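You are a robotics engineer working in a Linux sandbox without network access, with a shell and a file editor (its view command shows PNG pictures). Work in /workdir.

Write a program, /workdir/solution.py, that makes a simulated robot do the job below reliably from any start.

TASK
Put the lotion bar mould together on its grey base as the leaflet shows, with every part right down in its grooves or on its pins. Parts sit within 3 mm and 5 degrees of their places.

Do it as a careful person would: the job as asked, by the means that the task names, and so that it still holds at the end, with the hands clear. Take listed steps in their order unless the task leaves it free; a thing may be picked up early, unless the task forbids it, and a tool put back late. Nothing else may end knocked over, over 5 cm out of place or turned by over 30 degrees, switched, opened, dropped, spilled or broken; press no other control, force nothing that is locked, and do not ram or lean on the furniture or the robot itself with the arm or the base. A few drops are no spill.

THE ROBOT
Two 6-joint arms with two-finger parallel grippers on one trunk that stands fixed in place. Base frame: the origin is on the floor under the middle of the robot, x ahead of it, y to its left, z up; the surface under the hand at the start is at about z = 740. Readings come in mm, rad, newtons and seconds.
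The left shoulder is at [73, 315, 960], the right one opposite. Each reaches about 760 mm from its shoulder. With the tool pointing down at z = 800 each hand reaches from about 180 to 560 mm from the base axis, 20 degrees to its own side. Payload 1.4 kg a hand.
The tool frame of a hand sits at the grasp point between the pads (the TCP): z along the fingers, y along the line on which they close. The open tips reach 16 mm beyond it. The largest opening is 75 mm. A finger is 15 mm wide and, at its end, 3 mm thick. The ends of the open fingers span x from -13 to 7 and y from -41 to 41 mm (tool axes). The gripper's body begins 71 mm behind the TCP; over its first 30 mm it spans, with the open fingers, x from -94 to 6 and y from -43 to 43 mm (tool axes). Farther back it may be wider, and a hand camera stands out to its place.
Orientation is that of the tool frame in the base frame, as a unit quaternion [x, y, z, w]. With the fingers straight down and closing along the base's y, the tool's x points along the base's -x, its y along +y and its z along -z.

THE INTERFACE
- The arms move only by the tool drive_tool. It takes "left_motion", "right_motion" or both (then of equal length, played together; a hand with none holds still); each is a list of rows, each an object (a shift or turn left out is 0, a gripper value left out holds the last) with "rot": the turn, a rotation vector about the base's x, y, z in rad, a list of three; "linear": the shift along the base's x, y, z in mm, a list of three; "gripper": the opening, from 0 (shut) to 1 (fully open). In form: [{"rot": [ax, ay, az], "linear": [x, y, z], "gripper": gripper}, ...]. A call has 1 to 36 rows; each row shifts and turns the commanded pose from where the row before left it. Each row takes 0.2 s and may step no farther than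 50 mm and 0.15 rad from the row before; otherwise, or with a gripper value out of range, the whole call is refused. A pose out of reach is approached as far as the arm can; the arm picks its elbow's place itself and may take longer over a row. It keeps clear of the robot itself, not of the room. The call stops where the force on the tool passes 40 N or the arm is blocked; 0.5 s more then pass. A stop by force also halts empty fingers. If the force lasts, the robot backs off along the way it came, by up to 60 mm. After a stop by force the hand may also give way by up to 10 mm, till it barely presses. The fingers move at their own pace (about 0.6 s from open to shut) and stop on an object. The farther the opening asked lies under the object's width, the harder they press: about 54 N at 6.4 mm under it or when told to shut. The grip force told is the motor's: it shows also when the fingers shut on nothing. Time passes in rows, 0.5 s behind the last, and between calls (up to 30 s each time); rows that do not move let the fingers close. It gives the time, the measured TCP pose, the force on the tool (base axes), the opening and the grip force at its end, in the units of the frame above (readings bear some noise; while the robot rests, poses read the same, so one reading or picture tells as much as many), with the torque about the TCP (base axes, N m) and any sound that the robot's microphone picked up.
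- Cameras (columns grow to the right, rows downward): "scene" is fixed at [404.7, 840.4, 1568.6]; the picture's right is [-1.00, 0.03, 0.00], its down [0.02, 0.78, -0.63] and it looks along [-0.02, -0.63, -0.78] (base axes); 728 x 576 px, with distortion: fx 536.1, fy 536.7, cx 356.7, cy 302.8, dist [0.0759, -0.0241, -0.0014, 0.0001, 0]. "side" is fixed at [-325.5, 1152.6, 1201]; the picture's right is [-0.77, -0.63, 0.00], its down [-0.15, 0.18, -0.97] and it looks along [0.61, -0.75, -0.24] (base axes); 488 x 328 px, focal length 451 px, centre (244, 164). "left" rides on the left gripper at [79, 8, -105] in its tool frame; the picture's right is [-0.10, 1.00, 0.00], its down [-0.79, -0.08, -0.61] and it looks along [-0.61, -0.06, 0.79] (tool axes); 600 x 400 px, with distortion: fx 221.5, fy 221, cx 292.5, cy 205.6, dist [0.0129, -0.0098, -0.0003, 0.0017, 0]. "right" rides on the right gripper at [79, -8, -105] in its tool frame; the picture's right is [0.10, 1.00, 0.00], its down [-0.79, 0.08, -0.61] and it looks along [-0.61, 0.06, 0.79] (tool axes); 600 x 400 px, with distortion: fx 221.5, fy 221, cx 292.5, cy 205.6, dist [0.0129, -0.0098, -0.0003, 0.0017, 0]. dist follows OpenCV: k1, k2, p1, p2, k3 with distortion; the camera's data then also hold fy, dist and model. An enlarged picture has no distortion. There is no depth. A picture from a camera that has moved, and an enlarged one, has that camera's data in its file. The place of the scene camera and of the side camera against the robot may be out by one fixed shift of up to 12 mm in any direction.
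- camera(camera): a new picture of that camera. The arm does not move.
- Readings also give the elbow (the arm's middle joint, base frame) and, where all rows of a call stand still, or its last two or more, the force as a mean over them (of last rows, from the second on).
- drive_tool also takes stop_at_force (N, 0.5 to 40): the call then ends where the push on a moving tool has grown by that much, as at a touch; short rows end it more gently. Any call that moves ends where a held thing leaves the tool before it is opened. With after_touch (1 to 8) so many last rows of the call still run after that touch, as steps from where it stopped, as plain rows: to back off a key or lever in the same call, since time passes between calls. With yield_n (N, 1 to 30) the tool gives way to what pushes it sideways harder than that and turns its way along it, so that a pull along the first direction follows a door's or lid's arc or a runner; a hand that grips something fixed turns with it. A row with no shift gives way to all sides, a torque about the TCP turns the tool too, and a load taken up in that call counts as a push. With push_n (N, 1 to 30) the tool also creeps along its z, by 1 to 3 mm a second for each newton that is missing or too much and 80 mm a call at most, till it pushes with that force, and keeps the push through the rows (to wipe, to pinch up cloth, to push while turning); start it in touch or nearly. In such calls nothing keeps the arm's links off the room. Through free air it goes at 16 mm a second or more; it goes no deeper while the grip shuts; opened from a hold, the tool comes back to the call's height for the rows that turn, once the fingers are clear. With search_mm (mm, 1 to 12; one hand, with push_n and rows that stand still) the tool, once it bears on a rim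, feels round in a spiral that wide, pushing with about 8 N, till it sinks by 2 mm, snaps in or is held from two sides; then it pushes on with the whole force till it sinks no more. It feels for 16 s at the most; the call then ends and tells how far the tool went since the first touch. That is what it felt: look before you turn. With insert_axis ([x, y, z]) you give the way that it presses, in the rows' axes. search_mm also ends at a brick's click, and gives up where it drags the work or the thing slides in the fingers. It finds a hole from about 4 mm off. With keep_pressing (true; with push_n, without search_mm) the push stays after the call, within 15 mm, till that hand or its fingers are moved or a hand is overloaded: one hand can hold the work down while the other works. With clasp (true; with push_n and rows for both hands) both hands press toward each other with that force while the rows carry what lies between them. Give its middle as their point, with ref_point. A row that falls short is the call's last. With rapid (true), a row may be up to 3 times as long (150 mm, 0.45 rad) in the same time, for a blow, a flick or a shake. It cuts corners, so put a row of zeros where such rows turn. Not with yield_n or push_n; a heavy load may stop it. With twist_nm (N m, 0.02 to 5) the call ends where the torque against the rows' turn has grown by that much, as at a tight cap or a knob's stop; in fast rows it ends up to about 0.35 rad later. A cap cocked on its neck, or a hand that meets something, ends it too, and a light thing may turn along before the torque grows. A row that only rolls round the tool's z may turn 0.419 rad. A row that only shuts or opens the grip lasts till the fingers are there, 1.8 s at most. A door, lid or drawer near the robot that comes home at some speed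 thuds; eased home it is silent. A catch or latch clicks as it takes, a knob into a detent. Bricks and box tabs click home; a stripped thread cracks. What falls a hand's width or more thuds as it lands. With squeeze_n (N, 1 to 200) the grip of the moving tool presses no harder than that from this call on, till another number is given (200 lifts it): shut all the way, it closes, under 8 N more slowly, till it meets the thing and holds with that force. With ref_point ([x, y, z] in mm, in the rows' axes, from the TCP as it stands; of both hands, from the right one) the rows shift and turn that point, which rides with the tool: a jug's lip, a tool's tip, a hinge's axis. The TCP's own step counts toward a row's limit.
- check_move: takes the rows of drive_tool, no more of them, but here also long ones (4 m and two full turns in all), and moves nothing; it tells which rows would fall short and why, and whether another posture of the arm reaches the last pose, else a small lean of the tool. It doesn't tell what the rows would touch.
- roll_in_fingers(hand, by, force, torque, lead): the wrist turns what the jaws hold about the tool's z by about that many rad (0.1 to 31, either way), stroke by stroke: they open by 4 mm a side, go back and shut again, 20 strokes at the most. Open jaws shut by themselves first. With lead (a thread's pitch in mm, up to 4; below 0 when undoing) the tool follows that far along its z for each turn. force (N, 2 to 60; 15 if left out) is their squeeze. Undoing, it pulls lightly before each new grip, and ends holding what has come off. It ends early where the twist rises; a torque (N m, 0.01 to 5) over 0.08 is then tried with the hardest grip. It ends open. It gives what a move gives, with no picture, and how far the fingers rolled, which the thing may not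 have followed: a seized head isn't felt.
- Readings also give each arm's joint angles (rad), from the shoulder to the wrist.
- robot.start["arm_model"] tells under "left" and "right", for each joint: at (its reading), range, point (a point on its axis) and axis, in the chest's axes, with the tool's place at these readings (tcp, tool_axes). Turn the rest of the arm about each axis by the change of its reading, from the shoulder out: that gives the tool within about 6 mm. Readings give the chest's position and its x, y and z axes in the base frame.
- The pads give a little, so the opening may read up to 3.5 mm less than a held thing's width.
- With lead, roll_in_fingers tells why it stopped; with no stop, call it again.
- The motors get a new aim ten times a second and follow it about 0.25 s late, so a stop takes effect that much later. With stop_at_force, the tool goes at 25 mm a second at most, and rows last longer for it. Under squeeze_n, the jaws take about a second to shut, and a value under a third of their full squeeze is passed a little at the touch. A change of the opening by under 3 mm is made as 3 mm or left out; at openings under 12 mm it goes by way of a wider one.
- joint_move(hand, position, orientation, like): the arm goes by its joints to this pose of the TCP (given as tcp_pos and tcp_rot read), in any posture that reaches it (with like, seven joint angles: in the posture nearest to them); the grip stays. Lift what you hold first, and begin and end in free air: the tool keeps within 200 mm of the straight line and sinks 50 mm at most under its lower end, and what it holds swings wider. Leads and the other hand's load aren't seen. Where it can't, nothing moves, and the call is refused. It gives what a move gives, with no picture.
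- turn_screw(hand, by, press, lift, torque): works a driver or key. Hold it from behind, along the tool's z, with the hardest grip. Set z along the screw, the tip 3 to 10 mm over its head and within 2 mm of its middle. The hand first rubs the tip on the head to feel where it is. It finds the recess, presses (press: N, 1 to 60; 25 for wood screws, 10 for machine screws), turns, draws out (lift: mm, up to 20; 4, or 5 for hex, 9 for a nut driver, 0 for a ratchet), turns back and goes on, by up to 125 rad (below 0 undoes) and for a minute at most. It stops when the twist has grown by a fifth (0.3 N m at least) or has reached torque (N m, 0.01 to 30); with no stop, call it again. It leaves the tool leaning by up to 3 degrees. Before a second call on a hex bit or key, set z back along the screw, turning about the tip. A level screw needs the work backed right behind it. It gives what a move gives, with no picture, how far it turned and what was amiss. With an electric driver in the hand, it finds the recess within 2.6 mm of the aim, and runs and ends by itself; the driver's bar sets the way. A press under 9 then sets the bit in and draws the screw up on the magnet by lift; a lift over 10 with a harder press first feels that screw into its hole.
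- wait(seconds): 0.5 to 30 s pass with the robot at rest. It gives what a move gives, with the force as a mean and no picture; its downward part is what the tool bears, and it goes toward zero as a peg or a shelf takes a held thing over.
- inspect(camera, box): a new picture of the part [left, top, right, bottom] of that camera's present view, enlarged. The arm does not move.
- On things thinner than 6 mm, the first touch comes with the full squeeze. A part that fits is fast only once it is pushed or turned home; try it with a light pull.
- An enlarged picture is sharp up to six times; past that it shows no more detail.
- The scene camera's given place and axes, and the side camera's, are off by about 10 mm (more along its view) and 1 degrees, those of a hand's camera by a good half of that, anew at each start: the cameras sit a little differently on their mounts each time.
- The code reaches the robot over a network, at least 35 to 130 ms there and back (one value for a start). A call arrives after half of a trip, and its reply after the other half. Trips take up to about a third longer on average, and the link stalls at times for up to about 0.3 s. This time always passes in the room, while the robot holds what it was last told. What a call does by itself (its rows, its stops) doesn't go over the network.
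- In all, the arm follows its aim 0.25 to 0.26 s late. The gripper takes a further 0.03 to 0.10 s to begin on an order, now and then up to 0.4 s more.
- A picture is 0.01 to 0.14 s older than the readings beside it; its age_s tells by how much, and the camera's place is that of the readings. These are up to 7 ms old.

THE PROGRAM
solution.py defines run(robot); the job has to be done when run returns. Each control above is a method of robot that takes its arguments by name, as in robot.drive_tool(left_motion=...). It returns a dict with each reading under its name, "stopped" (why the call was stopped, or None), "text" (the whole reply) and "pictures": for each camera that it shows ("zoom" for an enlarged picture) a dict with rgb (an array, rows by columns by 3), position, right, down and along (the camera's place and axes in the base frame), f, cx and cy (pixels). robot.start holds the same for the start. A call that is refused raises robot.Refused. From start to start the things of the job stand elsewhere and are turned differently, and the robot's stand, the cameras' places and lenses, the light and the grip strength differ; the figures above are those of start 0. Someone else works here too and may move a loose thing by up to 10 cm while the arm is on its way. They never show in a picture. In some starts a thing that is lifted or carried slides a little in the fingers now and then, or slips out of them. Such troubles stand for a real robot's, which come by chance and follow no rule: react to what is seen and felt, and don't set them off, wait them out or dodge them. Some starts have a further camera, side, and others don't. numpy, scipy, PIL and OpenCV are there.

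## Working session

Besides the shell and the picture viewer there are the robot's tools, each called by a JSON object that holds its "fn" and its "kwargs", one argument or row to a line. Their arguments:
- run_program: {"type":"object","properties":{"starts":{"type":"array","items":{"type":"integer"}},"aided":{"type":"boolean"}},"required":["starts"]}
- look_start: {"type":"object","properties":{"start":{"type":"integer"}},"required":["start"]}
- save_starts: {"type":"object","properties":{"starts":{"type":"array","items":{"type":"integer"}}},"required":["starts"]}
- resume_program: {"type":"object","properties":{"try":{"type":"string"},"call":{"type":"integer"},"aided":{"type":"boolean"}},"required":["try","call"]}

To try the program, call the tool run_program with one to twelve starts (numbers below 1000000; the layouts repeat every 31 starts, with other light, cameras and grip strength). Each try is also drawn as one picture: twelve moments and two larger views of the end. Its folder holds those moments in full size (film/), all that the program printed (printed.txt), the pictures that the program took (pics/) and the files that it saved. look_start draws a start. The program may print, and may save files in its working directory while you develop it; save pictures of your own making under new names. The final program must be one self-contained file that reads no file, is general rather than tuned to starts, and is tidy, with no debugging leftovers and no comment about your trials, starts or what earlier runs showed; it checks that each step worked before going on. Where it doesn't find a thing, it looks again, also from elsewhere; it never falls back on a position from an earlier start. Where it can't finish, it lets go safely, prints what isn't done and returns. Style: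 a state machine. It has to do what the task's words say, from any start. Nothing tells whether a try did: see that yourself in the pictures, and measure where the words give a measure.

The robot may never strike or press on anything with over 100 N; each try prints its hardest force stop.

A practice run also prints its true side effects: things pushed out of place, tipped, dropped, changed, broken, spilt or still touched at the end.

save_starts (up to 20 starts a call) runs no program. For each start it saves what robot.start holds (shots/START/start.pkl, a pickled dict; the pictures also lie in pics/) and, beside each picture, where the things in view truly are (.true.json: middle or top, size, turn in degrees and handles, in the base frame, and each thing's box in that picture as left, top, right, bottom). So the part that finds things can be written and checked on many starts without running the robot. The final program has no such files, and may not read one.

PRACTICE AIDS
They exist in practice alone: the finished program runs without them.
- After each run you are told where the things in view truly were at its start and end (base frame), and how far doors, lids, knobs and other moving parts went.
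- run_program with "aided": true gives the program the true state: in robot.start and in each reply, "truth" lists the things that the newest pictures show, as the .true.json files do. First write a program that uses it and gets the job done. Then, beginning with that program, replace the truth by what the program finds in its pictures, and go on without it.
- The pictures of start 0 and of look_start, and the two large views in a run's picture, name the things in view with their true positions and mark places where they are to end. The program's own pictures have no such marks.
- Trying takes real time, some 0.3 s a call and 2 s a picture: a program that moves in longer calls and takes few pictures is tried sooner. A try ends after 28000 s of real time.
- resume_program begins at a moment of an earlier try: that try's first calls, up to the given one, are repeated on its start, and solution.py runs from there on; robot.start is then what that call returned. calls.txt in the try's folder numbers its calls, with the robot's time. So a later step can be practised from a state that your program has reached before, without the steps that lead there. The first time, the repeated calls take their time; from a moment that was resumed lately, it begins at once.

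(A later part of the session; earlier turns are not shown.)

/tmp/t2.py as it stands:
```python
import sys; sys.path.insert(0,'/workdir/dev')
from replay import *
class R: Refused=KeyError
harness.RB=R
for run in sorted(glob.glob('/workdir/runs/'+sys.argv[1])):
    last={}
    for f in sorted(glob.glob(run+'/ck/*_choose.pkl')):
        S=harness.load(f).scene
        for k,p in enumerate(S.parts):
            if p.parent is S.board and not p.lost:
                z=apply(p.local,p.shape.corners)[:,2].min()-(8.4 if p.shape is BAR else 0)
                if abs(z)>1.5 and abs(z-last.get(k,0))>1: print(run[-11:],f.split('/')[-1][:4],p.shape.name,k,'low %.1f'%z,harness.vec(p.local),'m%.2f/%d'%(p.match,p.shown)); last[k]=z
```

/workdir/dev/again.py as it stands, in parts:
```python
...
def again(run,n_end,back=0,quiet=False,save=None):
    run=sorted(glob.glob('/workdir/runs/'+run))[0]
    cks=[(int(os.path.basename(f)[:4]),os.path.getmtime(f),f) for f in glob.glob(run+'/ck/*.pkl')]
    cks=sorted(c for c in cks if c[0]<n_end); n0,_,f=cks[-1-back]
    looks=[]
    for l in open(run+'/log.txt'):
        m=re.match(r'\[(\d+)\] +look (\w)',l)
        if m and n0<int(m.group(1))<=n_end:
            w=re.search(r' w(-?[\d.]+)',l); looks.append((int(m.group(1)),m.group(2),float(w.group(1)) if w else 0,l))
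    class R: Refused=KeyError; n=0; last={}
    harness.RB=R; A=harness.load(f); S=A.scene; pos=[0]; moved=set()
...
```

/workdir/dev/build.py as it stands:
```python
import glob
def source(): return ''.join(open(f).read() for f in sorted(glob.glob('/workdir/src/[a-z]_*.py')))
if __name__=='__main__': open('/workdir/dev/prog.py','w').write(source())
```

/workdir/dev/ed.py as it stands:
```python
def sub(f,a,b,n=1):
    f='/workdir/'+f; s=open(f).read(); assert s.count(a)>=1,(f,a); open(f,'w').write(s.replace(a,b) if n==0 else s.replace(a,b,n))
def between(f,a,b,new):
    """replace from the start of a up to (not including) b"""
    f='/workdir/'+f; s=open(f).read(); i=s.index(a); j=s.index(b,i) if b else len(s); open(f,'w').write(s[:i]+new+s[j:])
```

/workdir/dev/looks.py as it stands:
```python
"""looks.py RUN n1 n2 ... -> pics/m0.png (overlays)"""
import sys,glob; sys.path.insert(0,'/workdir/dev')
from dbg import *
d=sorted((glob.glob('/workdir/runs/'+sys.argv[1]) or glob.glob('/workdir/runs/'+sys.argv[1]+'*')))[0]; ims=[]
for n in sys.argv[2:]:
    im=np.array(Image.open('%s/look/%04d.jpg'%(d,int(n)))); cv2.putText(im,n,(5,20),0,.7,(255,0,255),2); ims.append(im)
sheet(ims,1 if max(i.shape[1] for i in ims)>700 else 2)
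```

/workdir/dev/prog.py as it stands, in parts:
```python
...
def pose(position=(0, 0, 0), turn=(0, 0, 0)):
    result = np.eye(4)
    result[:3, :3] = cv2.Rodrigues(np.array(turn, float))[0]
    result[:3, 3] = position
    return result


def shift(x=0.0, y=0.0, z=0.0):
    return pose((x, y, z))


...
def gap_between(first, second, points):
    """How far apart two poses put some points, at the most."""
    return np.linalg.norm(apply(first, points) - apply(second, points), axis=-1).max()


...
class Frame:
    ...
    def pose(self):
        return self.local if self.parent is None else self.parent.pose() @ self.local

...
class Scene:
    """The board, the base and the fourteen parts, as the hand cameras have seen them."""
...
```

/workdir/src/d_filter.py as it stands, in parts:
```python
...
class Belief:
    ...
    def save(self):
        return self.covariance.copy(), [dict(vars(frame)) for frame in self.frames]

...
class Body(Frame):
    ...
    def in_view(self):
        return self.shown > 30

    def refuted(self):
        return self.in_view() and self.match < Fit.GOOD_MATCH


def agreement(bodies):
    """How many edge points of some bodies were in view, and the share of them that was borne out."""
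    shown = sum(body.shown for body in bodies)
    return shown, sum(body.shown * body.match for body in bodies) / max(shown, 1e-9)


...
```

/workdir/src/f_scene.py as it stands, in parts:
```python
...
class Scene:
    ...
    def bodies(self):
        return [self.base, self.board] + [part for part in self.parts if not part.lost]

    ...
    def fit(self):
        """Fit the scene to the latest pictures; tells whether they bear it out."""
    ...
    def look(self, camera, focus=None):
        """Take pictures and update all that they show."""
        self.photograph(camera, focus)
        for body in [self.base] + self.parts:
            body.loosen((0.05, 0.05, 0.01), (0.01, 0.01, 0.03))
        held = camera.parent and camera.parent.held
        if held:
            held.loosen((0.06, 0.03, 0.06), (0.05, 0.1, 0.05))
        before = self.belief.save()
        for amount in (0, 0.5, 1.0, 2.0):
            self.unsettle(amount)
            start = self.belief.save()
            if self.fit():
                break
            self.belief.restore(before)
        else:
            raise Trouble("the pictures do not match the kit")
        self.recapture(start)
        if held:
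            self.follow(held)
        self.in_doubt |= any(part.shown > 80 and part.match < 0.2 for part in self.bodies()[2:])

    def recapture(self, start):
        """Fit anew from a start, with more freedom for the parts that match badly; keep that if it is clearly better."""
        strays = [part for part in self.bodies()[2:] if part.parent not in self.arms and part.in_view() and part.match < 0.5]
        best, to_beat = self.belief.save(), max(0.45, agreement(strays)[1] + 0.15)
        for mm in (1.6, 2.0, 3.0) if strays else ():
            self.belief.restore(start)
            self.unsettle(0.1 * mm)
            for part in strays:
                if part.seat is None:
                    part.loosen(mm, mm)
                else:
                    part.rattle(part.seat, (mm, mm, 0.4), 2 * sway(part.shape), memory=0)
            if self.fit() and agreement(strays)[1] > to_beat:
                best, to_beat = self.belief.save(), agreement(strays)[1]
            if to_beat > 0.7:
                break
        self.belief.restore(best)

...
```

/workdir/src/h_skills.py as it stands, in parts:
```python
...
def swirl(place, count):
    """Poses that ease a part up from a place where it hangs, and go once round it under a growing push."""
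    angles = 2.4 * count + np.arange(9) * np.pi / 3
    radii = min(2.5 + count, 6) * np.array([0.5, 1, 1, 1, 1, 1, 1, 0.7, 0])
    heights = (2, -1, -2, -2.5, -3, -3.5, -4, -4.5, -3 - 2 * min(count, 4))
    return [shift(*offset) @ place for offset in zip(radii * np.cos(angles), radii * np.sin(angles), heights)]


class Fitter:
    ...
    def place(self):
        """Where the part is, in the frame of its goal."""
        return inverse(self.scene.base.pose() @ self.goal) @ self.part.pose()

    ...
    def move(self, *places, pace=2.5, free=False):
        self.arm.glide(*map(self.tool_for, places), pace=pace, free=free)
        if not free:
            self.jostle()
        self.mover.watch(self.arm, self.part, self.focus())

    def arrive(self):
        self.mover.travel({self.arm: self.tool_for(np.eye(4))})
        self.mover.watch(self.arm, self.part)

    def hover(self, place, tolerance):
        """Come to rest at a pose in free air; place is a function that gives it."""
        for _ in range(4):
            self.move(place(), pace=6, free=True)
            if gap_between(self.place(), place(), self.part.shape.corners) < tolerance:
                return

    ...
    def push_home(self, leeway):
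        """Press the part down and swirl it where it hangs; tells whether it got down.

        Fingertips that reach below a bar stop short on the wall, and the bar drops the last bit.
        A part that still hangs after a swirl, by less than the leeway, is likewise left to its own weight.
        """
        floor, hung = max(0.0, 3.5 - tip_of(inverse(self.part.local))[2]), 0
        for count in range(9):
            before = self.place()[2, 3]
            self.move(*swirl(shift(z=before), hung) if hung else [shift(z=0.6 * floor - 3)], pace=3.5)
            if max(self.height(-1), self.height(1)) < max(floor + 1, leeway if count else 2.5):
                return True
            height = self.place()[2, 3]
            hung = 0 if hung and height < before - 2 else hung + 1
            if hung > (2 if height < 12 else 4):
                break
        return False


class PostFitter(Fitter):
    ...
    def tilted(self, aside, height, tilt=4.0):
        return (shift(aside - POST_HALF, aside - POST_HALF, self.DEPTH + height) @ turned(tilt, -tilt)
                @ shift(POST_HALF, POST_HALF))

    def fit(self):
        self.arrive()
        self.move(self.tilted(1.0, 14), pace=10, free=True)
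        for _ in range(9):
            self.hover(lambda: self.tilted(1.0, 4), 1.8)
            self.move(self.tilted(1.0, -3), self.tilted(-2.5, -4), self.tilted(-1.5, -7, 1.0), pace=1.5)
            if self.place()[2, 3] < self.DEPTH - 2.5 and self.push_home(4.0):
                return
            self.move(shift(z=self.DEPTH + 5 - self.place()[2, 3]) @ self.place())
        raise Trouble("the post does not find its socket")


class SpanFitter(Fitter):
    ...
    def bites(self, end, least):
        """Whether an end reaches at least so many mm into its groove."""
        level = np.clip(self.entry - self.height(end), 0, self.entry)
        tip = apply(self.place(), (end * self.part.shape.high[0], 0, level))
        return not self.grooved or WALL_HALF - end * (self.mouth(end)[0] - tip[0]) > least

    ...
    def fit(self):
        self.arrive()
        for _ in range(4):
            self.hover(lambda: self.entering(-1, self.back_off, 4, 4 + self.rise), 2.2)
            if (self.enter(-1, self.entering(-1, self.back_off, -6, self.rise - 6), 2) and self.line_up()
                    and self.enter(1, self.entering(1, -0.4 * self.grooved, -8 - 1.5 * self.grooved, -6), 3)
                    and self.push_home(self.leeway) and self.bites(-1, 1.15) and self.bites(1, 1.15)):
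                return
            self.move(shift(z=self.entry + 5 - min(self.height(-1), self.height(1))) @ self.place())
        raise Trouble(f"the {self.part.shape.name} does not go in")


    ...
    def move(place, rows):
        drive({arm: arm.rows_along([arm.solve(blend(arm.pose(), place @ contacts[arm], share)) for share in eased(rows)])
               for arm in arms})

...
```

```bash
cd /workdir/dev && python3 /tmp/t2.py '028*' | cut -c1-150 | head -50; cat replay.py dbg.py; ls ../runs | tail -14; du -sh ../runs; df -h /workdir | tail -1
```

```text
028_start32 0087 lock bar 12 low -9.0 (0.3 -338.6 2.5 | 1.7 -1.8 -0.3) m0.64/17
028_start32 0128 lock bar 12 low -13.7 (1.0 -337.5 -4.0 | 9.2 -0.1 0.2) m1.00/2
028_start32 0206 lock bar 12 low -15.2 (2.4 -339.2 -5.6 | 8.6 -0.0 0.0) m0.12/2
028_start32 0586 lock bar 12 low -18.0 (3.2 -339.9 -6.6 | 15.8 0.5 -0.4) m0.00/0
028_start32 0638 lock bar 12 low -22.2 (3.3 -333.6 -11.5 | 14.0 0.1 -0.7) m0.00/0
028_start32 0694 lock bar 12 low -19.9 (4.9 -332.6 -9.0 | 12.3 0.5 0.0) m0.35/33
028_start32 0726 lock bar 12 low -18.1 (6.9 -333.4 -6.2 | 17.6 -1.2 -4.1) m0.44/32
028_start32 0778 lock bar 12 low -6.9 (1.0 -336.1 3.6 | 2.6 1.1 1.0) m0.00/0
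028_start33 0034 wall 6 low -8.8 (-19.2 477.5 -8.9 | 0.2 -0.1 5.5) m0.00/233
028_start33 0572 lock bar 12 low -6.8 (-0.2 -337.3 1.5 | -0.3 0.0 -0.1) m0.00/0
028_start33 0612 lock bar 12 low -10.4 (-3.3 -339.9 0.1 | -6.2 1.0 -2.2) m0.77/30
028_start34 0034 wall 6 low -9.4 (-65.2 490.7 -9.4 | 0.2 0.8 144.2) m0.01/172
028_start35 0095 lock bar 12 low -6.3 (-0.3 -337.5 2.2 | 0.2 -0.2 -0.1) m1.00/4
028_start35 0132 lock bar 12 low -9.2 (-0.2 -337.8 1.5 | 0.6 -1.4 1.3) m0.31/14
028_start35 0396 lock bar 12 low -10.9 (1.2 -334.6 -0.7 | 0.3 -1.2 1.5) m0.57/12
028_start37 0028 wall 6 low -9.0 (38.4 493.5 32.9 | 10.1 179.6 0.4) m0.20/160
028_start37 0099 lock bar 12 low -6.5 (-0.4 -337.3 1.8 | 0.2 -0.1 -0.0) m1.00/3
028_start37 0182 lock bar 12 low -9.2 (0.1 -337.7 1.3 | 0.1 -1.3 1.8) m0.43/15
028_start37 0415 lock bar 12 low -8.0 (-1.1 -333.1 1.3 | -1.1 -0.6 0.9) m0.43/17
028_start56 0015 wall 6 low -3.2 (-73.7 141.1 0.0 | -15.3 -2.4 10.4) m0.44/25
028_start56 0015 wall 7 low -6.2 (-58.5 429.1 0.6 | -3.9 3.7 89.3) m0.82/24
028_start56 0048 wall 4 low 1.8 (-2.4 291.0 2.6 | -0.6 0.6 0.6) m0.67/6
028_start56 0089 wall 7 low -8.4 (-58.8 428.4 -0.3 | -4.6 4.5 88.5) m0.00/0
028_start61 0450 lock bar 12 low -6.9 (-0.0 -337.3 1.5 | -0.9 0.0 -0.2) m0.00/0
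028_start61 0542 lock bar 12 low -3.1 (4.5 -343.1 6.4 | -1.2 0.7 -0.7) m0.00/0
"""offline replay of the estimator over recorded pick..release sequences"""
from dbg import *
import prog, harness, glob, sys, re, json, os
from prog import *
@functools.cache
def index(run):
    calls=[int(l.split()[0]) for l in open(run+'/calls.txt') if 'inspect' in l]
    return dict(zip(calls,sorted((f[:-5] for f in glob.glob(run+'/pics/*_zoom.json')),key=lambda f:int(f.split('/')[-1].split('_')[0]))))
def pic(run,n):
    f=index(run)[n]; p=json.load(open(f+'.json')); p['rgb']=np.array(Image.open(f+'.png').convert('RGB')); return p
def episodes(run,kinds):
    L=open(run+'/log.txt').read().split('\n'); out=[]; cur=None
    for l in L:
        m=re.match(r'\[(\d+)\] +(\w+) ?(\w*)',l)
        if not m: continue
        n=int(m.group(1))
        if m.group(2)=='STATE':
            st=m.group(3)
            if st=='pick': cur=dict(run=run,n=n,looks=[],name=l.split(' at ')[0].split(None,6)[-1],fit=None,line=l)
            elif cur and st=='fit': cur['fit']=n
            elif cur and st in('release','recover'):
                cur['end']=st
                if cur['fit'] and any(k in cur['name'] for k in kinds): out.append(cur)
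                cur=None
            elif st in('set_down','hand_over'): cur=None
        elif cur and m.group(2)=='look': cur['looks'].append((n,float(re.search(r' w(-?[\d.]+)\s*$',l).group(1))))
    return out
def feed(arm,p,w):
    reading=camera_pose(p)@inverse(arm.camera.mount); j=np.zeros(7); j[Kinematics.JOINTS]=arm.kinematics.solve(reading); r=turn_of(reading); a=np.linalg.norm(r)
    arm.note({arm.name+'_joint angles':j,arm.name+'_width':w,arm.name+'_tcp_pos':reading[:3,3],arm.name+'_tcp_rot':[*(r/a*np.sin(a/2)),np.cos(a/2)]})
def replay(e,most=99,each=None):
    run=e['run']; A=harness.load(f"{run}/ck/{e['n']:04d}_pick.pkl"); S=A.scene; P=A.errand; arm,part=P.arm,P.part; cam=arm.camera
    if PREP: PREP(A)
    cam.region_around=lambda p:0; part.loosen(.7,.7); k=0
    for n,w in e['looks']:
        ps=[pic(run,n-1),pic(run,n)]; it=iter(ps)
        def picture(region=None):
            p=next(it); arm.reading=camera_pose(p)@inverse(cam.mount); return View(p)
        cam.picture=picture
        if not arm.held and w<P.grasp.width+2:
            arm.grip=lambda o:feed(arm,ps[0],w); close_on(S,arm,part,P.grasp,P.approach)
        else: feed(arm,ps[0],w)
        if n>e['fit']:
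            if not k:
                M=harness.load(f"{run}/ck/{e['fit']:04d}_fit.pkl").move; part.rebase(arm,M.relabel)
            k+=1
            if k>2: S.jostle()
        S.look(cam,0)
        place=inverse(S.base.pose()@M.goal)@part.pose() if k else None
        if each: each(n,S,part,place)
        if k>=most: break
    return place,part
PREP=None
if __name__=='__main__':
    exec(sys.argv[3] if len(sys.argv)>3 else '')
    Z=[]
    for run in sorted(glob.glob('/workdir/runs/'+sys.argv[1])):
        es=episodes(run,sys.argv[2].split(',')); seen=0; out=[]
        for e in es:
            if abs(float(e['line'].split(' at (')[1].split()[1]))<110: continue
            if e['end']!='release' and 'start1' not in run[-6:]: continue
            place,part=replay(e,99 if e['end']=='release' else 6); z=[apply(place,(s*part.shape.high[0],0,0))[2] for s in(-1,1)]; Z.append(z)
            out.append('%s%d(%.1f %.1f x%.1f)'%(e['name'][0],e['n'],*z,place[0,3]))
        print(run.split('_')[-1],*out,flush=True)
    Z=np.array(Z); print('mean',Z.mean(0),'rms',np.sqrt((Z**2).mean(0)),'max',abs(Z).max())
import os; os.environ.setdefault('OMP_NUM_THREADS','1'); os.environ.setdefault('OPENBLAS_NUM_THREADS','1')
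import numpy as np, cv2, pickle, time
cv2.setNumThreads(1)
from PIL import Image
np.set_printoptions(precision=2,suppress=True,linewidth=220)
def und(p):
    if 'dist' not in p: return p
    p=dict(p); K=np.array([[p['f'],0,p['cx']-.5],[0,p['fy'],p['cy']-.5],[0,0,1]]); K2=K.copy(); K2[1,1]=p['f']
    p['rgb']=cv2.undistort(np.ascontiguousarray(p['rgb']),K,np.array(p['dist'],float),None,K2); return p
def overlay(fit,k=1.5):
    import prog
    out=[]
    for s in fit.samples:
        im=cv2.resize(s.view.image.astype(np.uint8)[:396 if s.view.size[0]<700 else 576],None,fx=k,fy=k,interpolation=cv2.INTER_CUBIC)
        c=s.contrast(8); o,h=prog.nearest_peaks(c[:,5:12]); ok=(abs(o)<1.2)&(h>np.minimum(1.5+2.5*np.median(c,1),11))
        for u,n,g,w in zip((s.pixels+.5)*k-.5,s.normals,ok,s.weights):
            t=n[::-1]*(1,-1)*1.2; cv2.line(im,tuple(((u-t)*8).round().astype(int)),tuple(((u+t)*8).round().astype(int)),(0,0,255) if w<1 else (0,190,0) if g else (255,0,0),1,cv2.LINE_8,3)
        out.append(im)
    return out
def sheet(ims,cols,name='/workdir/pics/m0.png'):
    h=max(i.shape[0] for i in ims); w=max(i.shape[1] for i in ims); W=np.zeros((h*(-(-len(ims)//cols)),w*cols,3),np.uint8)
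    for k,i in enumerate(ims): W[k//cols*h:k//cols*h+i.shape[0],k%cols*w:k%cols*w+i.shape[1]]=i
    Image.fromarray(W).save(name)
def grades(S): return ' '.join('%s%.2f/%d'%(b.shape.name[0]+b.shape.name[-1],b.match,b.shown) for b in S.latest.bodies if b.shown>=10)
027_start26
027_start27
027_start28
027_start29
027_start30
027_start47
028_start32
028_start33
028_start34
028_start35
028_start36
028_start37
028_start56
028_start61
16G	../runs
/dev/vda        252G   18G   64G  22% /
```

```bash
cd /workdir/dev && cp -r ../src /tmp/src_bak6 && cat > /tmp/t3.py <<'EOF'
import sys; sys.path.insert(0,'/workdir/dev')
from again import *
orig=Scene.recapture
def rec(S,start):
    before={p:(p.local.copy(),p.match,p.shown) for p in S.parts}
    orig(S,start)
    for k,p in enumerate(S.parts):
        g=gap_between(before[p][0],p.local,p.shape.corners)
        if g>1.5 and p.seat is None and p.parent not in S.arms: print('  RECAP',p.shape.name,k,'%.1f'%g,'m%.2f/%d -> %.2f/%d'%(*before[p][1:],p.match,p.shown),harness.vec(p.local),'dist %.0f'%np.linalg.norm(p.pose()[:3,3]-S.camera.pose()[:3,3]),S.camera.name)
Scene.recapture=rec
run=sys.argv[1]; lo,hi=int(sys.argv[2]),int(sys.argv[3])
d=sorted(glob.glob('/workdir/runs/'+run))[0]
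cks=sorted(int(os.path.basename(f)[:4]) for f in glob.glob(d+'/ck/*.pkl'))
cks=sorted(set(cks))
import io,contextlib
for a,b in zip(cks,cks[1:]):
    if lo<=a<hi:
        buf=io.StringIO()
        with contextlib.redirect_stdout(buf):
            try: again(run,b,quiet=True)
            except Exception as e: print('  RECAP exc',repr(e))
        for l in buf.getvalue().split('\n'):
            if 'RECAP' in l: print(a,l)
EOF
python3 build.py; (timeout 550 python3 /tmp/t3.py '028_start35' 30 420 > /tmp/o1.txt 2>&1 &  timeout 550 python3 /tmp/t3.py '028_start32' 30 420 > /tmp/o2.txt 2>&1; wait); cat /tmp/o1.txt /tmp/o2.txt | cut -c1-170
```

```text
86   RECAP lock bar 12 7.5 m0.40/35 -> 1.00/4 (-0.3 -337.5 2.2 | 0.2 -0.2 -0.1) dist 332 left
369   RECAP lock bar 12 4.2 m0.23/55 -> 0.85/55 (1.0 -334.7 -0.7 | 0.5 -1.1 1.4) dist 408 left
101   RECAP lock bar 12 9.1 m0.05/44 -> 0.93/75 (1.2 -344.1 5.5 | -0.7 -0.7 0.9) dist 366 right
160   RECAP corner post 1 1.8 m0.24/221 -> 0.84/237 (86.4 87.0 8.7 | 0.1 -0.0 -0.4) dist 166 left
```

```bash
cd /workdir/dev && python3 - <<'EOF'
from ed import *
sub('src/f_scene.py','''        strays = [part for part in self.bodies()[2:] if part.parent not in self.arms and part.in_view() and part.match < 0.5]
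        best, to_beat = self.belief.save(), max(0.45, agreement(strays)[1] + 0.15)
''','''        strays = [part for part in self.bodies()[2:] if part.parent not in self.arms and part.match < 0.5
                  and (part.in_full_view() if part.seat is None else part.in_view())]
        shown, match = agreement(strays)
        best, to_beat = self.belief.save(), max(0.45, match + 0.15)
''')
sub('src/f_scene.py','''            if self.fit() and agreement(strays)[1] > to_beat:
''','''            if self.fit() and agreement(strays)[0] > 0.6 * shown and agreement(strays)[1] > to_beat:
''')
sub('src/f_scene.py','any(part.shown > 80 and part.match < 0.2','any(part.in_full_view() and part.match < 0.2')
sub('src/d_filter.py','''    def refuted(self):''','''    def in_full_view(self):
        return self.shown > 80

    def refuted(self):''')
EOF
python3 build.py; python3 fits.py '028*' 9 | cut -c1-200 | head -40; cat fits.py
```

```text
== /workdir/runs/028_start32
[444] r teal d 54>54 44>45 41>41 34>31 -3>3 -2>3 48>44 54>52 54>52 44>45 41>42 34>35 -3>3 -2>3 48>47 54>53 54>52 44>46 44>44 41>42 41>42 41>45 41>41 53>53 54>54 54>54 44> 
[599] r pink d 54>54 44>45 41>42 41>41 41>41 34>35 -3>22 16>13 -3>1 
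[739] r lock b 22>19 22>19 22>19 22>20 12>13 12>10 6>9 6>9 3>5 
== /workdir/runs/028_start33
[312] l wall !
== /workdir/runs/028_start34
[287] l wall !
== /workdir/runs/028_start35
[416] r teal d 54>53 54>53 44>44 41>40 34>34 -3>1 48>46 54>53 54>53 44>48 44>44 41>42 41>40 41>40 34>34 -3>1 
[627] r lock b 22>21 22>20 22>18 22>20 12>12 12>13 6>9 6>6 3>5 
== /workdir/runs/028_start36
[179] l corner 27>28 17>16 5>11 17>15 17>15 17>18 5>10 17>14 17>16 5>11 17>14 17>16 17>18 5>11 17>14 17>16 17>16 5>12 17>15 17>16 17>17 5>13 17>15 17>18 17>19 5>11 17>15  
[350] r wall 54>54 44>47 44>43 41>40 34>39 34>34 -3>2 47>45 54>54 54>54 44>42 41>40 41>40 34>34 -3>2 
== /workdir/runs/028_start37
== /workdir/runs/028_start56
[402] r teal d 54>52 54>52 54>52 54>53 44>48 44>43 41>42 41>40 34>36 -3>0 
== /workdir/runs/028_start61
[555] r pink d 54>52 54>53 54>53 44>45 41>42 41>42 41>40 34>38 34>38 34>33 -3>1 
"""fits.py RUNGLOB [shape letters]: one line a fit: commanded>got heights"""
import sys,glob,re
for d in sorted(glob.glob('/workdir/runs/'+sys.argv[1]+'*')):
    print('==',d); cur=None; name=''
    for l in open(d+'/log.txt'):
        m=re.search(r'STATE pick .*?(left|right) (\w+ ?\w*) at',l)
        if m: name=m.group(1)[0]+' '+m.group(2)[:6]
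        if 'STATE fit' in l: cur=[l.split()[0],name]
        m=re.search(r'move to \((\S+) (\S+) (\S+) \|.*? got \((\S+) (\S+) (\S+) \|',l)
        if m and cur is not None: cur.append('%.0f>%.0f'%(float(m.group(3)),float(m.group(6))))
        if cur and ('STATE release' in l or 'PRINT' in l):
            if len(cur)-2>=int(sys.argv[2] if len(sys.argv)>2 else 0) or 'PRINT' in l: print(' '.join(cur)[:170],'!' if 'PRINT' in l else '')
            cur=None
```

```bash
cd /workdir/dev && show(){ awk -v a=$2 -v b=$3 '{n=substr($1,2,length($1)-2)+0} n>=a&&n<=b' ../runs/$1/log.txt | grep -E "move to|STATE|PRINT" | sed -E 's/ +/ /g; s/hand \([^)]*\)//' | cut -c1-150; }; show 028_start32 444 530; echo; show 028_start36 179 290 | head -42
```

```text
[444] STATE route t=411 real=623 
[444] STATE fit t=411 real=623 
[450] move to (0.9 -0.4 53.5 | 0.0 -4.9 0.1) got (1.3 0.0 53.8 | 0.1 -4.6 0.5)  m0.77/143 Fz -0.7 bite 1.6 3.8
[453] move to (0.9 -0.5 43.5 | 0.0 -4.9 0.1) got (1.0 -0.0 44.6 | -0.0 -4.6 0.3)  m0.74/140 Fz 1.2 bite 2.2 3.6
[456] move to (-0.7 -0.5 41.0 | 0.0 -4.0 0.1) got (-1.0 -0.9 40.8 | -0.2 -4.0 0.2)  m0.69/133 Fz 0.1 bite 4.2 1.7
[459] move to (-0.5 -0.4 34.2 | 0.0 -1.2 0.1) got (1.0 -0.1 31.1 | 0.1 -2.1 0.2)  m0.64/123 Fz -0.6 bite 2.5 3.6
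[462] move to (0.0 0.0 -3.0 | 0.0 0.0 0.0) got (1.5 -0.8 2.8 | -0.1 -0.9 0.0)  m0.76/90 Fz 1.4 bite 1.7 3.8
[465] move to (0.0 0.0 -2.2 | 0.0 0.0 0.0) got (2.9 -1.1 2.8 | -0.4 -0.9 0.1)  m0.72/99 Fz 2.0 bite 0.3 4.7
[468] move to (2.9 -1.1 48.3 | -0.4 -0.9 0.1) got (3.0 0.7 43.8 | -0.2 -0.7 0.0)  m0.66/131 Fz -0.6 bite -0.3 5.3
[471] move to (0.4 -0.2 53.5 | 0.0 -4.9 0.1) got (2.2 1.0 51.7 | 0.2 -4.6 0.2)  m0.73/140 Fz -1.0 bite 0.2 4.2
[474] move to (0.4 -0.2 53.5 | 0.0 -4.9 0.1) got (0.4 -0.8 52.4 | 0.0 -4.7 0.1)  m0.72/145 Fz -0.7 bite 1.9 2.4
[477] move to (0.4 -0.1 43.5 | 0.0 -4.9 0.2) got (1.1 -0.6 45.4 | -0.2 -5.0 0.1)  m0.72/135 Fz -0.3 bite 1.5 3.0
[480] move to (-0.1 -0.1 41.0 | 0.0 -4.0 0.2) got (0.8 0.5 41.9 | 0.0 -4.0 0.4)  m0.70/142 Fz -0.6 bite 1.7 2.9
[483] move to (0.0 -0.1 34.2 | 0.0 -1.2 0.2) got (1.0 0.0 34.7 | -0.0 -1.7 0.6)  m0.62/130 Fz -0.2 bite 1.7 3.1
[486] move to (0.0 0.0 -3.0 | 0.0 0.0 0.0) got (1.3 -0.6 3.2 | -0.3 -0.5 0.3)  m0.75/101 Fz 2.4 bite 1.4 3.2
[489] move to (0.0 0.0 -1.8 | 0.0 0.0 0.0) got (3.0 -0.5 3.0 | -0.5 -0.7 0.1)  m0.76/99 Fz 0.4 bite -0.2 4.4
[492] move to (3.0 -0.5 48.0 | -0.5 -0.7 0.1) got (4.3 -0.0 47.1 | -0.4 -0.6 0.3)  m0.65/133 Fz -1.9 bite -2.0 6.4
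[495] move to (0.1 0.1 53.5 | 0.0 -4.9 0.2) got (2.8 1.8 53.2 | -0.2 -4.7 0.5)  m0.72/141 Fz -1.0 bite -0.8 4.6
[498] move to (0.0 0.2 53.5 | 0.0 -4.9 0.3) got (-0.1 0.7 52.2 | -0.0 -4.7 0.3)  m0.73/143 Fz 0.4 bite 2.1 1.7
[501] move to (-0.0 0.2 43.5 | 0.0 -4.9 0.3) got (-1.2 0.0 45.5 | -0.1 -3.0 0.6)  m0.79/135 Fz 1.2 bite 3.4 0.8
[504] move to (-0.0 0.2 43.5 | 0.0 -4.9 0.3) got (-0.1 -0.6 43.6 | -0.0 -5.1 0.2)  m0.72/135 Fz -0.3 bite 2.8 1.8
[507] move to (-0.1 -0.0 41.0 | 0.0 -4.0 0.5) got (-0.2 -0.9 41.9 | 0.2 -4.2 0.2)  m0.71/133 Fz 0.8 bite 3.0 1.8
[510] move to (0.0 0.3 41.0 | 0.0 -4.0 0.7) got (1.5 0.1 41.7 | -0.1 -4.0 0.9)  m0.74/142 Fz -1.4 bite 1.4 3.4
[513] move to (-0.1 -0.0 41.0 | 0.0 -4.0 0.5) got (2.7 -0.8 44.8 | -0.2 -4.2 0.8)  m0.73/139 Fz -0.2 bite -0.1 4.7
[516] move to (-0.1 -0.0 41.0 | 0.0 -4.0 0.5) got (1.7 0.1 40.6 | 0.3 -4.0 0.8)  m0.72/138 Fz 0.0 bite 1.0 3.7
[519] move to (1.7 0.1 52.7 | 0.3 -4.0 0.8) got (2.3 0.9 52.8 | 0.3 -4.0 0.7)  m0.79/140 Fz -3.5 bite -0.1 4.3
[522] move to (0.2 0.1 53.5 | 0.0 -4.9 0.4) got (3.8 2.4 53.6 | 0.2 -5.0 0.8)  m0.78/140 Fz -0.5 bite -1.6 5.6
[525] move to (0.2 0.1 53.5 | 0.0 -4.9 0.4) got (1.2 0.5 53.6 | -0.2 -4.9 0.4)  m0.79/144 Fz 0.0 bite 0.9 3.1
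[528] move to (0.2 0.1 43.5 | 0.0 -4.9 0.4) got (1.5 0.0 44.1 | -0.2 -5.0 0.4)  m0.77/137 Fz 0.9 bite 1.0 3.4

[179] STATE route t=204 real=302 
[179] STATE fit t=204 real=302 
[185] move to (1.0 1.0 27.1 | 4.0 -4.0 0.0) got (0.9 1.2 28.2 | 3.9 -4.0 0.5)  m0.84/463 Fz 0.8
[188] move to (1.0 1.0 17.1 | 4.0 -4.0 0.0) got (0.1 1.5 15.7 | 3.9 -3.9 0.4)  m0.80/502 Fz -0.1
[191] move to (-1.5 -1.5 5.3 | 1.0 -1.0 0.0) got (0.3 -0.8 11.4 | 1.7 -1.9 0.0)  m0.85/485 Fz 0.4
[194] move to (0.3 -0.8 17.0 | 1.7 -1.9 0.0) got (0.5 -0.6 14.7 | 1.6 -1.7 0.2)  m0.83/486 Fz -1.0
[197] move to (1.0 1.0 17.1 | 4.0 -4.0 0.0) got (0.7 2.8 15.0 | 4.0 -3.9 0.1)  m0.75/499 Fz 1.1
[200] move to (1.0 1.0 17.1 | 4.0 -4.0 0.0) got (0.6 0.6 17.8 | 4.1 -4.0 0.0)  m0.77/496 Fz -1.9
[203] move to (-1.5 -1.5 5.3 | 1.0 -1.0 0.0) got (-0.8 0.3 10.5 | 2.2 -1.9 0.0)  m0.88/472 Fz 0.3
[206] move to (-0.8 0.3 17.0 | 2.2 -1.9 0.0) got (-1.5 0.6 14.0 | 2.2 -2.0 0.1)  m0.81/490 Fz -0.7
[209] move to (1.0 1.0 17.1 | 4.0 -4.0 0.0) got (1.0 1.2 16.3 | 3.9 -3.7 0.3)  m0.78/502 Fz -0.3
[212] move to (-1.5 -1.5 5.3 | 1.0 -1.0 0.0) got (-0.2 -0.3 11.2 | 2.4 -2.4 -0.1)  m0.88/484 Fz 1.6
[215] move to (-0.2 -0.3 17.0 | 2.4 -2.4 -0.1) got (-0.2 0.9 14.0 | 2.6 -2.2 -0.1)  m0.83/487 Fz -2.0
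[218] move to (1.0 1.0 17.1 | 4.0 -4.0 0.0) got (0.9 2.3 15.6 | 4.2 -4.0 0.1)  m0.79/502 Fz -0.8
[221] move to (1.0 1.0 17.1 | 4.0 -4.0 0.0) got (1.2 0.4 18.0 | 4.1 -4.1 -0.0)  m0.76/499 Fz -2.9
[224] move to (-1.5 -1.5 5.3 | 1.0 -1.0 0.0) got (-0.4 -0.5 11.4 | 1.5 -1.4 -0.1)  m0.87/481 Fz 0.8
[227] move to (-0.4 -0.5 17.0 | 1.5 -1.4 -0.1) got (-0.3 -0.6 14.1 | 1.7 -1.3 -0.1)  m0.83/483 Fz -2.5
[230] move to (1.0 1.0 17.1 | 4.0 -4.0 0.0) got (1.8 3.1 15.9 | 4.1 -4.0 0.3)  m0.76/500 Fz -1.2
[233] move to (1.0 1.0 17.1 | 4.0 -4.0 0.0) got (0.9 2.1 15.9 | 4.1 -3.9 0.1)  m0.80/503 Fz -0.5
[236] move to (-1.5 -1.5 5.3 | 1.0 -1.0 0.0) got (-0.0 -0.9 11.8 | 1.8 -1.8 -0.2)  m0.86/482 Fz 2.8
[239] move to (-0.0 -0.9 17.0 | 1.8 -1.8 -0.2) got (0.4 -1.0 14.8 | 1.8 -1.7 -0.1)  m0.78/491 Fz -2.1
[242] move to (1.0 1.0 17.1 | 4.0 -4.0 0.0) got (3.1 4.1 15.7 | 3.8 -3.9 0.3)  m0.79/501 Fz -1.5
[245] move to (1.0 1.0 17.1 | 4.0 -4.0 0.0) got (0.4 1.0 17.0 | 3.8 -4.0 -0.1)  m0.77/494 Fz -0.9
[248] move to (-1.5 -1.5 5.3 | 1.0 -1.0 0.0) got (1.2 -5.3 13.1 | 1.4 -2.1 -0.5)  m0.77/497 Fz 0.9
[251] move to (1.2 -5.3 17.0 | 1.4 -2.1 -0.5) got (0.5 -4.8 15.0 | 1.6 -1.9 -0.5)  m0.77/497 Fz -1.2
[254] move to (1.0 1.0 17.1 | 4.0 -4.0 0.0) got (2.0 2.6 17.9 | 3.9 -4.0 -0.0)  m0.76/496 Fz -1.9
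[257] move to (1.0 1.0 17.1 | 4.0 -4.0 0.0) got (0.7 0.4 18.7 | 4.0 -4.0 -0.2)  m0.79/500 Fz 0.2
[260] move to (-1.5 -1.5 5.3 | 1.0 -1.0 0.0) got (-0.3 -0.5 11.4 | 1.9 -1.6 -0.0)  m0.90/482 Fz 0.2
[263] move to (-0.3 -0.5 17.0 | 1.9 -1.6 -0.0) got (-1.4 0.2 15.1 | 2.0 -1.5 -0.0)  m0.82/488 Fz -2.1
[266] move to (1.0 1.0 17.1 | 4.0 -4.0 0.0) got (2.2 3.0 17.8 | 4.1 -4.1 0.3)  m0.73/496 Fz -0.9
[269] move to (1.0 1.0 17.1 | 4.0 -4.0 0.0) got (0.3 1.5 17.2 | 4.1 -3.9 0.1)  m0.78/501 Fz 0.6
[272] move to (-1.5 -1.5 5.3 | 1.0 -1.0 0.0) got (-0.6 -0.1 11.1 | 2.1 -2.1 -0.1)  m0.83/474 Fz 0.0
[275] move to (-0.6 -0.1 17.0 | 2.1 -2.1 -0.1) got (-0.9 0.3 14.8 | 2.0 -1.9 -0.0)  m0.80/491 Fz -1.4
[278] move to (1.0 1.0 17.1 | 4.0 -4.0 0.0) got (0.7 2.1 17.0 | 4.1 -4.1 0.3)  m0.74/502 Fz -0.7
[281] move to (-1.5 -1.5 5.3 | 1.0 -1.0 0.0) got (-1.7 0.5 9.1 | 1.8 -1.3 0.0)  m0.88/460 Fz 0.0
[284] move to (0.0 0.0 -3.0 | 0.0 0.0 0.0) got (-1.6 0.4 4.4 | 0.4 -0.1 0.1)  m0.88/427 Fz 2.4
[287] move to (0.0 0.0 -0.6 | 0.0 0.0 0.0) got (-1.6 0.4 0.7 | -0.1 0.3 0.1)  m0.81/398 Fz 1.3
[287] STATE release t=318 real=512 
```

```bash
cd /workdir/dev && python3 fits.py '02[78]' 1 | grep corner | awk '{n=0; for(i=4;i<=NF;i++) if ($i ~ /^5>/) n++; c[n]++} END{for(k in c) print k, c[k]}'; python3 fits.py '02[78]' 6 | grep -E "corner" | cut -c1-150
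```

```text
1 69
2 2
7 1
[71] l corner 27>26 17>18 17>18 17>16 5>6 -3>-0 
[80] l corner 27>26 17>19 17>15 17>16 5>6 -3>0 
[92] r corner 27>28 17>14 17>14 17>16 5>7 -3>-0 
[136] l corner 27>25 17>22 17>19 17>17 5>6 -3>0 
[65] l corner 27>26 17>18 17>14 17>18 5>6 -3>-0 
[68] l corner 27>26 17>18 5>10 17>15 17>16 5>7 -3>0 
[126] l corner 27>27 17>16 17>16 17>17 5>6 -3>-0 
[77] l corner 27>28 17>16 5>12 17>16 17>18 5>7 -3>-0 
[182] l corner 27>25 17>17 17>17 17>16 5>6 -3>0 
[179] l corner 27>28 17>16 5>11 17>15 17>15 17>18 5>10 17>14 17>16 5>11 17>14 17>16 17>18 5>11 17>14 17>16 17>16 5>12 17>15 17>16 17>17 5>13 17>15 17>
[112] l corner 27>29 17>17 17>17 17>16 5>6 -3>-0 
[62] l corner 27>28 17>18 17>15 17>15 17>16 5>7 -3>-0 
```

```bash
cd /workdir/dev && show(){ awk -v a=$2 -v b=$3 '{n=substr($1,2,length($1)-2)+0} n>=a&&n<=b' ../runs/$1/log.txt | grep -E "move to|STATE|PRINT" | sed -E 's/ +/ /g' | cut -c1-190; }; show 028_start32 425 444; show 028_start32 462 465; show 028_start32 531 560; tail -1 ../runs/028_start32/log.txt; python3 looks.py 028_start32 462 465
```

```text
[427] STATE choose t=391 real=602 
[427] STATE pick t=391 real=602 right teal divider at (0.0 -147.4 0.1 | -0.0 0.1 -0.1) seat (27.0 0.0 20.0 | 0.0 0.0 90.0) cost 0 approach (-15.6 0.0 41.0 | 0.0 -12.0 0.0) open 18 depth 17
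[444] STATE route t=411 real=623 
[444] STATE fit t=411 real=623 
[462] move to (0.0 0.0 -3.0 | 0.0 0.0 0.0) got (1.5 -0.8 2.8 | -0.1 -0.9 0.0) hand (-17.7 0.1 44.0 | -0.0 -14.2 0.1) m0.76/90 Fz 1.4 bite 1.7 3.8
[465] move to (0.0 0.0 -2.2 | 0.0 0.0 0.0) got (2.9 -1.1 2.8 | -0.4 -0.9 0.1) hand (-17.8 0.1 44.2 | -0.0 -14.0 0.2) m0.72/99 Fz 2.0 bite 0.3 4.7
[531] move to (-0.0 0.1 41.0 | 0.0 -4.0 0.4) got (-0.2 -0.7 42.3 | -0.1 -4.2 0.3) hand (-17.3 -0.1 44.9 | 0.2 -15.7 -0.1) m0.76/136 Fz 1.0 bite 2.9 1.7
[534] move to (0.1 0.1 34.2 | 0.0 -1.2 0.4) got (0.4 0.1 35.0 | 0.0 -1.4 0.6) hand (-17.3 -0.1 44.9 | 0.2 -15.7 -0.1) m0.69/128 Fz -0.2 bite 2.3 2.4
[537] move to (0.0 0.0 -3.0 | 0.0 0.0 0.0) got (0.8 0.0 0.9 | -0.2 -0.2 0.2) hand (-17.3 -0.1 45.0 | 0.2 -15.7 -0.1) m0.74/93 Fz 1.4 bite 1.8 2.9
[537] STATE release t=500 real=842 
[546] STATE choose t=506 real=851 
[546] STATE pick t=506 real=851 right teal divider at (-0.2 -243.3 0.2 | -0.1 0.1 -0.1) seat (-27.0 0.0 20.0 | 0.0 0.0 90.0) cost 0 approach (-15.6 0.0 41.0 | 0.0 -12.0 0.0) open 18 depth 17
[559] STATE route t=521 real=871 
[559] STATE fit t=521 real=871 
[864] seated c0.1 c0.0 c-0.0 c0.0 w0.2 w0.1 w0.1 w-0.0 t0.4 p-0.0 t-0.0 p-0.0 l0.1 l-0.0
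```

View /workdir/pics/m0.png

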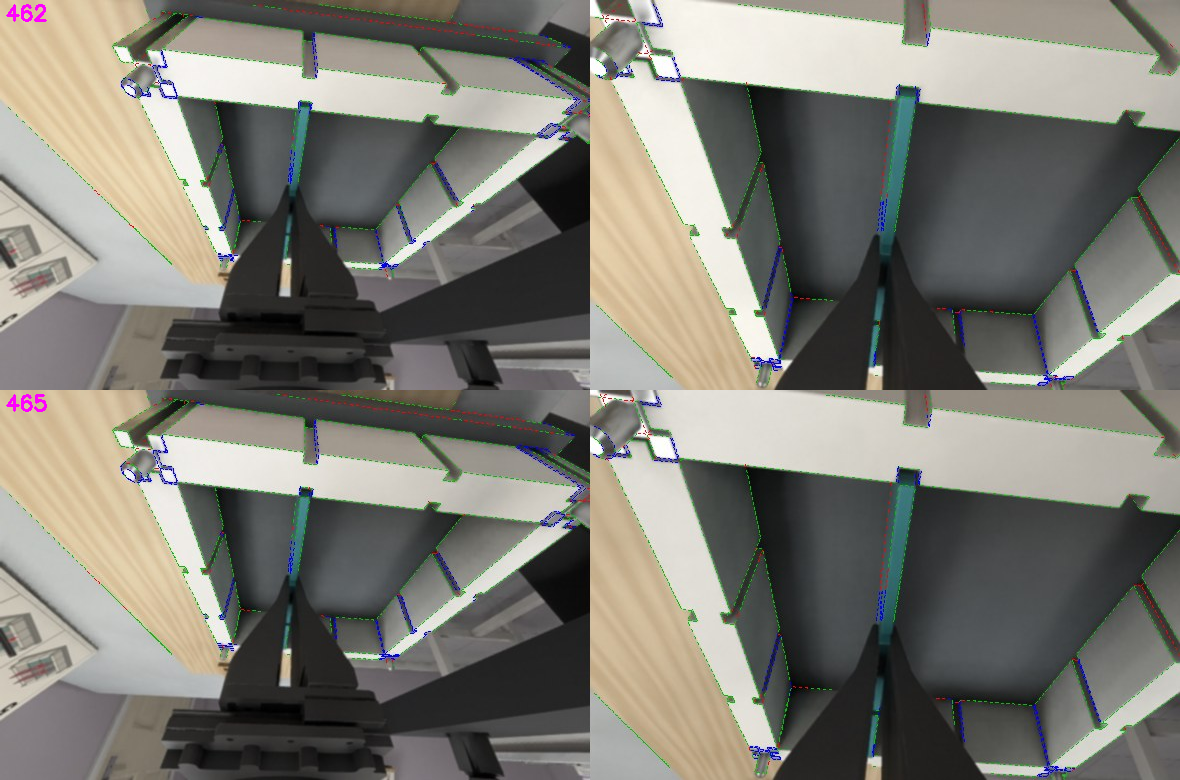

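```bash
cd /workdir/dev && python3 - <<'EOF'
from ed import *
sub('src/h_skills.py','max(floor + 1, leeway if count else 2.5)','max(floor + 1, leeway * (1 if count else 0.6))')
sub('src/h_skills.py','self.bites(-1, 1.15) and self.bites(1, 1.15)','self.bites(-1, 1.15) and self.bites(1, 0.9)')
sub('src/h_skills.py','''    def fit(self):
        self.arrive()
        self.move(self.tilted(1.0, 14), pace=10, free=True)
        for _ in range(9):
            self.hover(lambda: self.tilted(1.0, 4), 1.8)
            self.move(self.tilted(1.0, -3), self.tilted(-2.5, -4), self.tilted(-1.5, -7, 1.0), pace=1.5)
            if self.place()[2, 3] < self.DEPTH - 2.5 and self.push_home(4.0):
                return
''','''    def has_entered(self):
        return self.place()[2, 3] < self.DEPTH - 2.5

    def fit(self):
        self.arrive()
        self.move(self.tilted(1.0, 14), pace=10, free=True)
        for count in range(9):
            self.hover(lambda: self.tilted(1.0, 4), 1.8)
            self.move(self.tilted(1.0, -3), self.tilted(-2.5, -4), self.tilted(-1.5, -7, 1.0), pace=1.5)
            if count and not self.has_entered():
                self.move(*swirl(shift(z=self.place()[2, 3] - 2), count // 2), pace=3.5)
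            if self.has_entered() and self.push_home(4.0):
                return
''')
EOF
python3 build.py; ls ../runs/028_start36/ck | head -30 | tr '\n' ' '; echo '{"resume":"/workdir/runs/028_start36/ck/0179_fit.pkl","stop":"choose"}' > cfg.json; cat ../solution.py
```

```text
0000_calibrate.pkl 0002_find_kit.pkl 0004_survey.pkl 0012_meet.pkl 0015_choose.pkl 0015_draw.pkl 0051_choose.pkl 0051_pick.pkl 0068_route.pkl 0068_set_down.pkl 0075_release.pkl 0084_choose.pkl 0084_pick.pkl 0098_fit.pkl 0098_route.pkl 0113_release.pkl 0122_choose.pkl 0122_pick.pkl 0139_fit.pkl 0139_route.pkl 0157_release.pkl 0166_choose.pkl 0166_pick.pkl 0179_fit.pkl 0179_route.pkl 0287_release.pkl 0296_choose.pkl 0296_pick.pkl 0312_fit.pkl 0312_route.pkl import sys; sys.path.insert(0,'/workdir/dev')
import harness
def run(robot): harness.run(robot)
```

{"fn": "resume_program", "kwargs": {
  "try": "028_start36",
  "call": 179
}}

```text
start 36: the program ran to its end; ended at 236 s after 30 calls; force stops 0; side effects: none; picture: runs/029_start36/film.png
truly, at the start (base frame, mm): corner post middle [524.0, 322.0, 782.0], turned -90.0 degrees; corner post middle [524.0, 274.0, 782.0], turned -90.0 degrees; corner post middle [580.0, 322.0, 782.0], turned -90.0 degrees; corner post middle [580.0, 274.0, 782.0], turned -90.0 degrees; mould wall middle [552.0, 224.0, 770.0], turned 0.0 degrees; mould wall middle [604.0, 180.0, 770.0], turned 172.0 degrees; mould wall middle [552.0, 126.0, 770.0], turned 0.0 degrees; mould wall middle [437.0, 77.0, 770.0], turned -178.0 degrees; teal divider middle [552.0, -217.0, 770.0], turned 0.0 degrees; teal divider middle [552.0, -313.0, 770.0], turned 0.0 degrees; pink divider middle [552.0, -265.0, 770.0], turned 0.0 degrees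; pink divider middle [552.0, -361.0, 770.0], turned 0.0 degrees; lock bar middle [552.0, -411.0, 762.0], turned 0.0 degrees; lock bar middle [552.0, -461.0, 762.0], turned 0.0 degrees
truly, at the end (base frame, mm): corner post middle [521.0, 17.0, 790.0], turned -92.0 degrees; corner post middle [522.0, -156.0, 790.0], turned -90.0 degrees; corner post middle [580.0, 322.0, 782.0], turned -90.0 degrees; corner post middle [348.0, -158.0, 790.0], turned -180.0 degrees; mould wall middle [552.0, 224.0, 770.0], turned 0.0 degrees; mould wall middle [604.0, 180.0, 770.0], turned 172.0 degrees; mould wall middle [552.0, 126.0, 770.0], turned 0.0 degrees; mould wall middle [437.0, 77.0, 770.0], turned -178.0 degrees; teal divider middle [552.0, -217.0, 770.0], turned 0.0 degrees; teal divider middle [552.0, -313.0, 770.0], turned 0.0 degrees; pink divider middle [552.0, -265.0, 770.0], turned 0.0 degrees; pink divider middle [552.0, -361.0, 770.0], turned 0.0 degrees; lock bar middle [552.0, -411.0, 762.0], turned 0.0 degrees; lock bar middle [552.0, -461.0, 762.0], turned 0.0 degrees; mould kit board middle [537.0, -70.0, 750.0], turned -90.0 degrees; mould base middle [434.0, -70.0, 759.0], turned -90.0 degrees
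calls 209 state choose seated 3 real 50 {'drive_tool': 36, 'inspect': 10}
```

```bash
cd /workdir/dev && echo '{}' > cfg.json; for d in ../runs/0{1,2}*; do [ -f $d/log.txt ] && awk -v d=${d##*/} '/STATE pick/{p=$6" "$7" "$8; k++} /STATE (fit|set_down|pick|hand_over|release)/{s=$3} /PRINT Trouble/{print d, $1, "pick#"k, p, "|", substr($0,index($0,"state"))}' $d/log.txt; done | cut -c1-170 | tail -60
```

```text
024_start24 [1093] pick#13 left pink divider | state fit: the pink divider does not go right down
024_start24 [1176] pick#13 left pink divider | state fit: the pink divider does not go right down
024_start24 [1250] pick#13 left pink divider | state fit: the pink divider does not go right down
024_start24 [1333] pick#13 left pink divider | state fit: the pink divider does not go right down
024_start24 [1404] pick#13 left pink divider | state fit: the pink divider does not go right down
024_start24 [1475] pick#13 left pink divider | state fit: the pink divider does not go right down
024_start3 [466] pick#8 left wall at | state release: the wall is not where it was
024_start3 [668] pick#11 right pink divider | state fit: the far end of the pink divider does not go in
024_start3 [742] pick#11 right pink divider | state fit: the pink divider does not go right down
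024_start3 [823] pick#11 right pink divider | state fit: the far end of the pink divider does not go in
024_start3 [894] pick#11 right pink divider | state fit: the pink divider does not go right down
024_start3 [978] pick#11 right pink divider | state fit: the far end of the pink divider does not go in
024_start3 [1061] pick#11 right pink divider | state fit: the far end of the pink divider does not go in
024_start3 [1156] pick#11 right pink divider | state fit: the far end of the pink divider does not go in
024_start3 [1189] pick#11 right pink divider | state release: the pink divider is not where it was
024_start6 [95] pick#1 left corner post | state release: the corner post is not where it was
024_start7 [666] pick#13 left pink divider | state fit: the pink divider does not go right down
024_start7 [740] pick#13 left pink divider | state fit: the pink divider does not go right down
024_start7 [808] pick#13 left pink divider | state fit: the pink divider does not go right down
024_start7 [879] pick#13 left pink divider | state fit: the pink divider does not go right down
024_start7 [965] pick#13 left pink divider | state fit: the pink divider does not go right down
024_start7 [1051] pick#13 left pink divider | state fit: the far end of the pink divider does not go in
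024_start7 [1124] pick#13 left pink divider | state fit: the pink divider does not go right down
024_start7 [1219] pick#13 left pink divider | state fit: the far end of the pink divider does not go in
024_start7 [1304] pick#13 left pink divider | state fit: the far end of the pink divider does not go in
024_start7 [1389] pick#13 left pink divider | state fit: the far end of the pink divider does not go in
024_start7 [1462] pick#13 left pink divider | state fit: the pink divider does not go right down
024_start7 [1551] pick#13 left pink divider | state fit: the far end of the pink divider does not go in
024_start8 [301] pick#6 left wall at | state release: the wall is not where it was
025_start1 [816] pick#15 right lock bar | state search: a corner post is missing
025_start1 [913] pick#15 right lock bar | state search: the pictures do not match the kit
025_start10 [849] pick#15 right lock bar | state search: a corner post is missing
025_start10 [943] pick#15 right lock bar | state search: a corner post is missing
025_start10 [1037] pick#15 right lock bar | state search: a corner post is missing
025_start11 [812] pick#14 right lock bar | state search: a wall is missing
025_start11 [909] pick#14 right lock bar | state search: a corner post is missing
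025_start11 [1006] pick#14 right lock bar | state search: a corner post is missing
025_start2 [94] pick#1 left corner post | state release: the corner post is not where it was
025_start3 [99] pick#1 left corner post | state release: the corner post is not where it was
025_start3 [234] pick#4 left corner post | state pick: the corner post is not where it was
025_start3 [261] pick#5 left corner post | state pick: the corner post is not where it was
025_start3 [319] pick#6 left corner post | state release: the corner post is not where it was
025_start3 [383] pick#7 left wall at | state release: the wall is not where it was
025_start3 [726] pick#14 right pink divider | state pick: the pink divider is not where it was
025_start3 [748] pick#15 right pink divider | state pick: the pink divider is not where it was
025_start4 [15] pick#  | state meet: the right hand's camera does not see the base
025_start4 [617] pick#12 left teal divider | state pick: the pictures do not match the kit
025_start4 [686] pick#13 left teal divider | state pick: the fingers did not close on the teal divider
025_start4 [706] pick#14 left teal divider | state pick: the teal divider is not where it was
025_start4 [737] pick#15 left teal divider | state pick: the pictures do not match the kit
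025_start9 [405] pick#8 left wall at | state release: the wall is not where it was
027_start21 [247] pick#5 left wall at | state fit: the move was stopped: stopped in row 7 (left hand): the held thing left the tool; the commanded pose is now the measure
027_start22 [309] pick#7 left wall at | state fit: the move was stopped: stopped in row 5 (left hand): the held thing left the tool; the commanded pose is now the measure
027_start25 [576] pick#9 right teal divider | state fit: the teal divider does not go in
027_start25 [732] pick#9 right teal divider | state fit: the teal divider does not go in
028_start32 [684] pick#14 right lock bar | state pick: the pictures do not match the kit
028_start32 [700] pick#15 right lock bar | state pick: the pictures do not match the kit
028_start32 [716] pick#16 right lock bar | state pick: the pictures do not match the kit
028_start33 [313] pick#7 left wall at | state fit: the move was stopped: stopped in row 6 (left hand): the held thing left the tool; the commanded pose is now the measure
028_start34 [288] pick#6 left wall at | state fit: the move was stopped: stopped in row 4 (left hand): the held thing left the tool; the commanded pose is now the measure
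```

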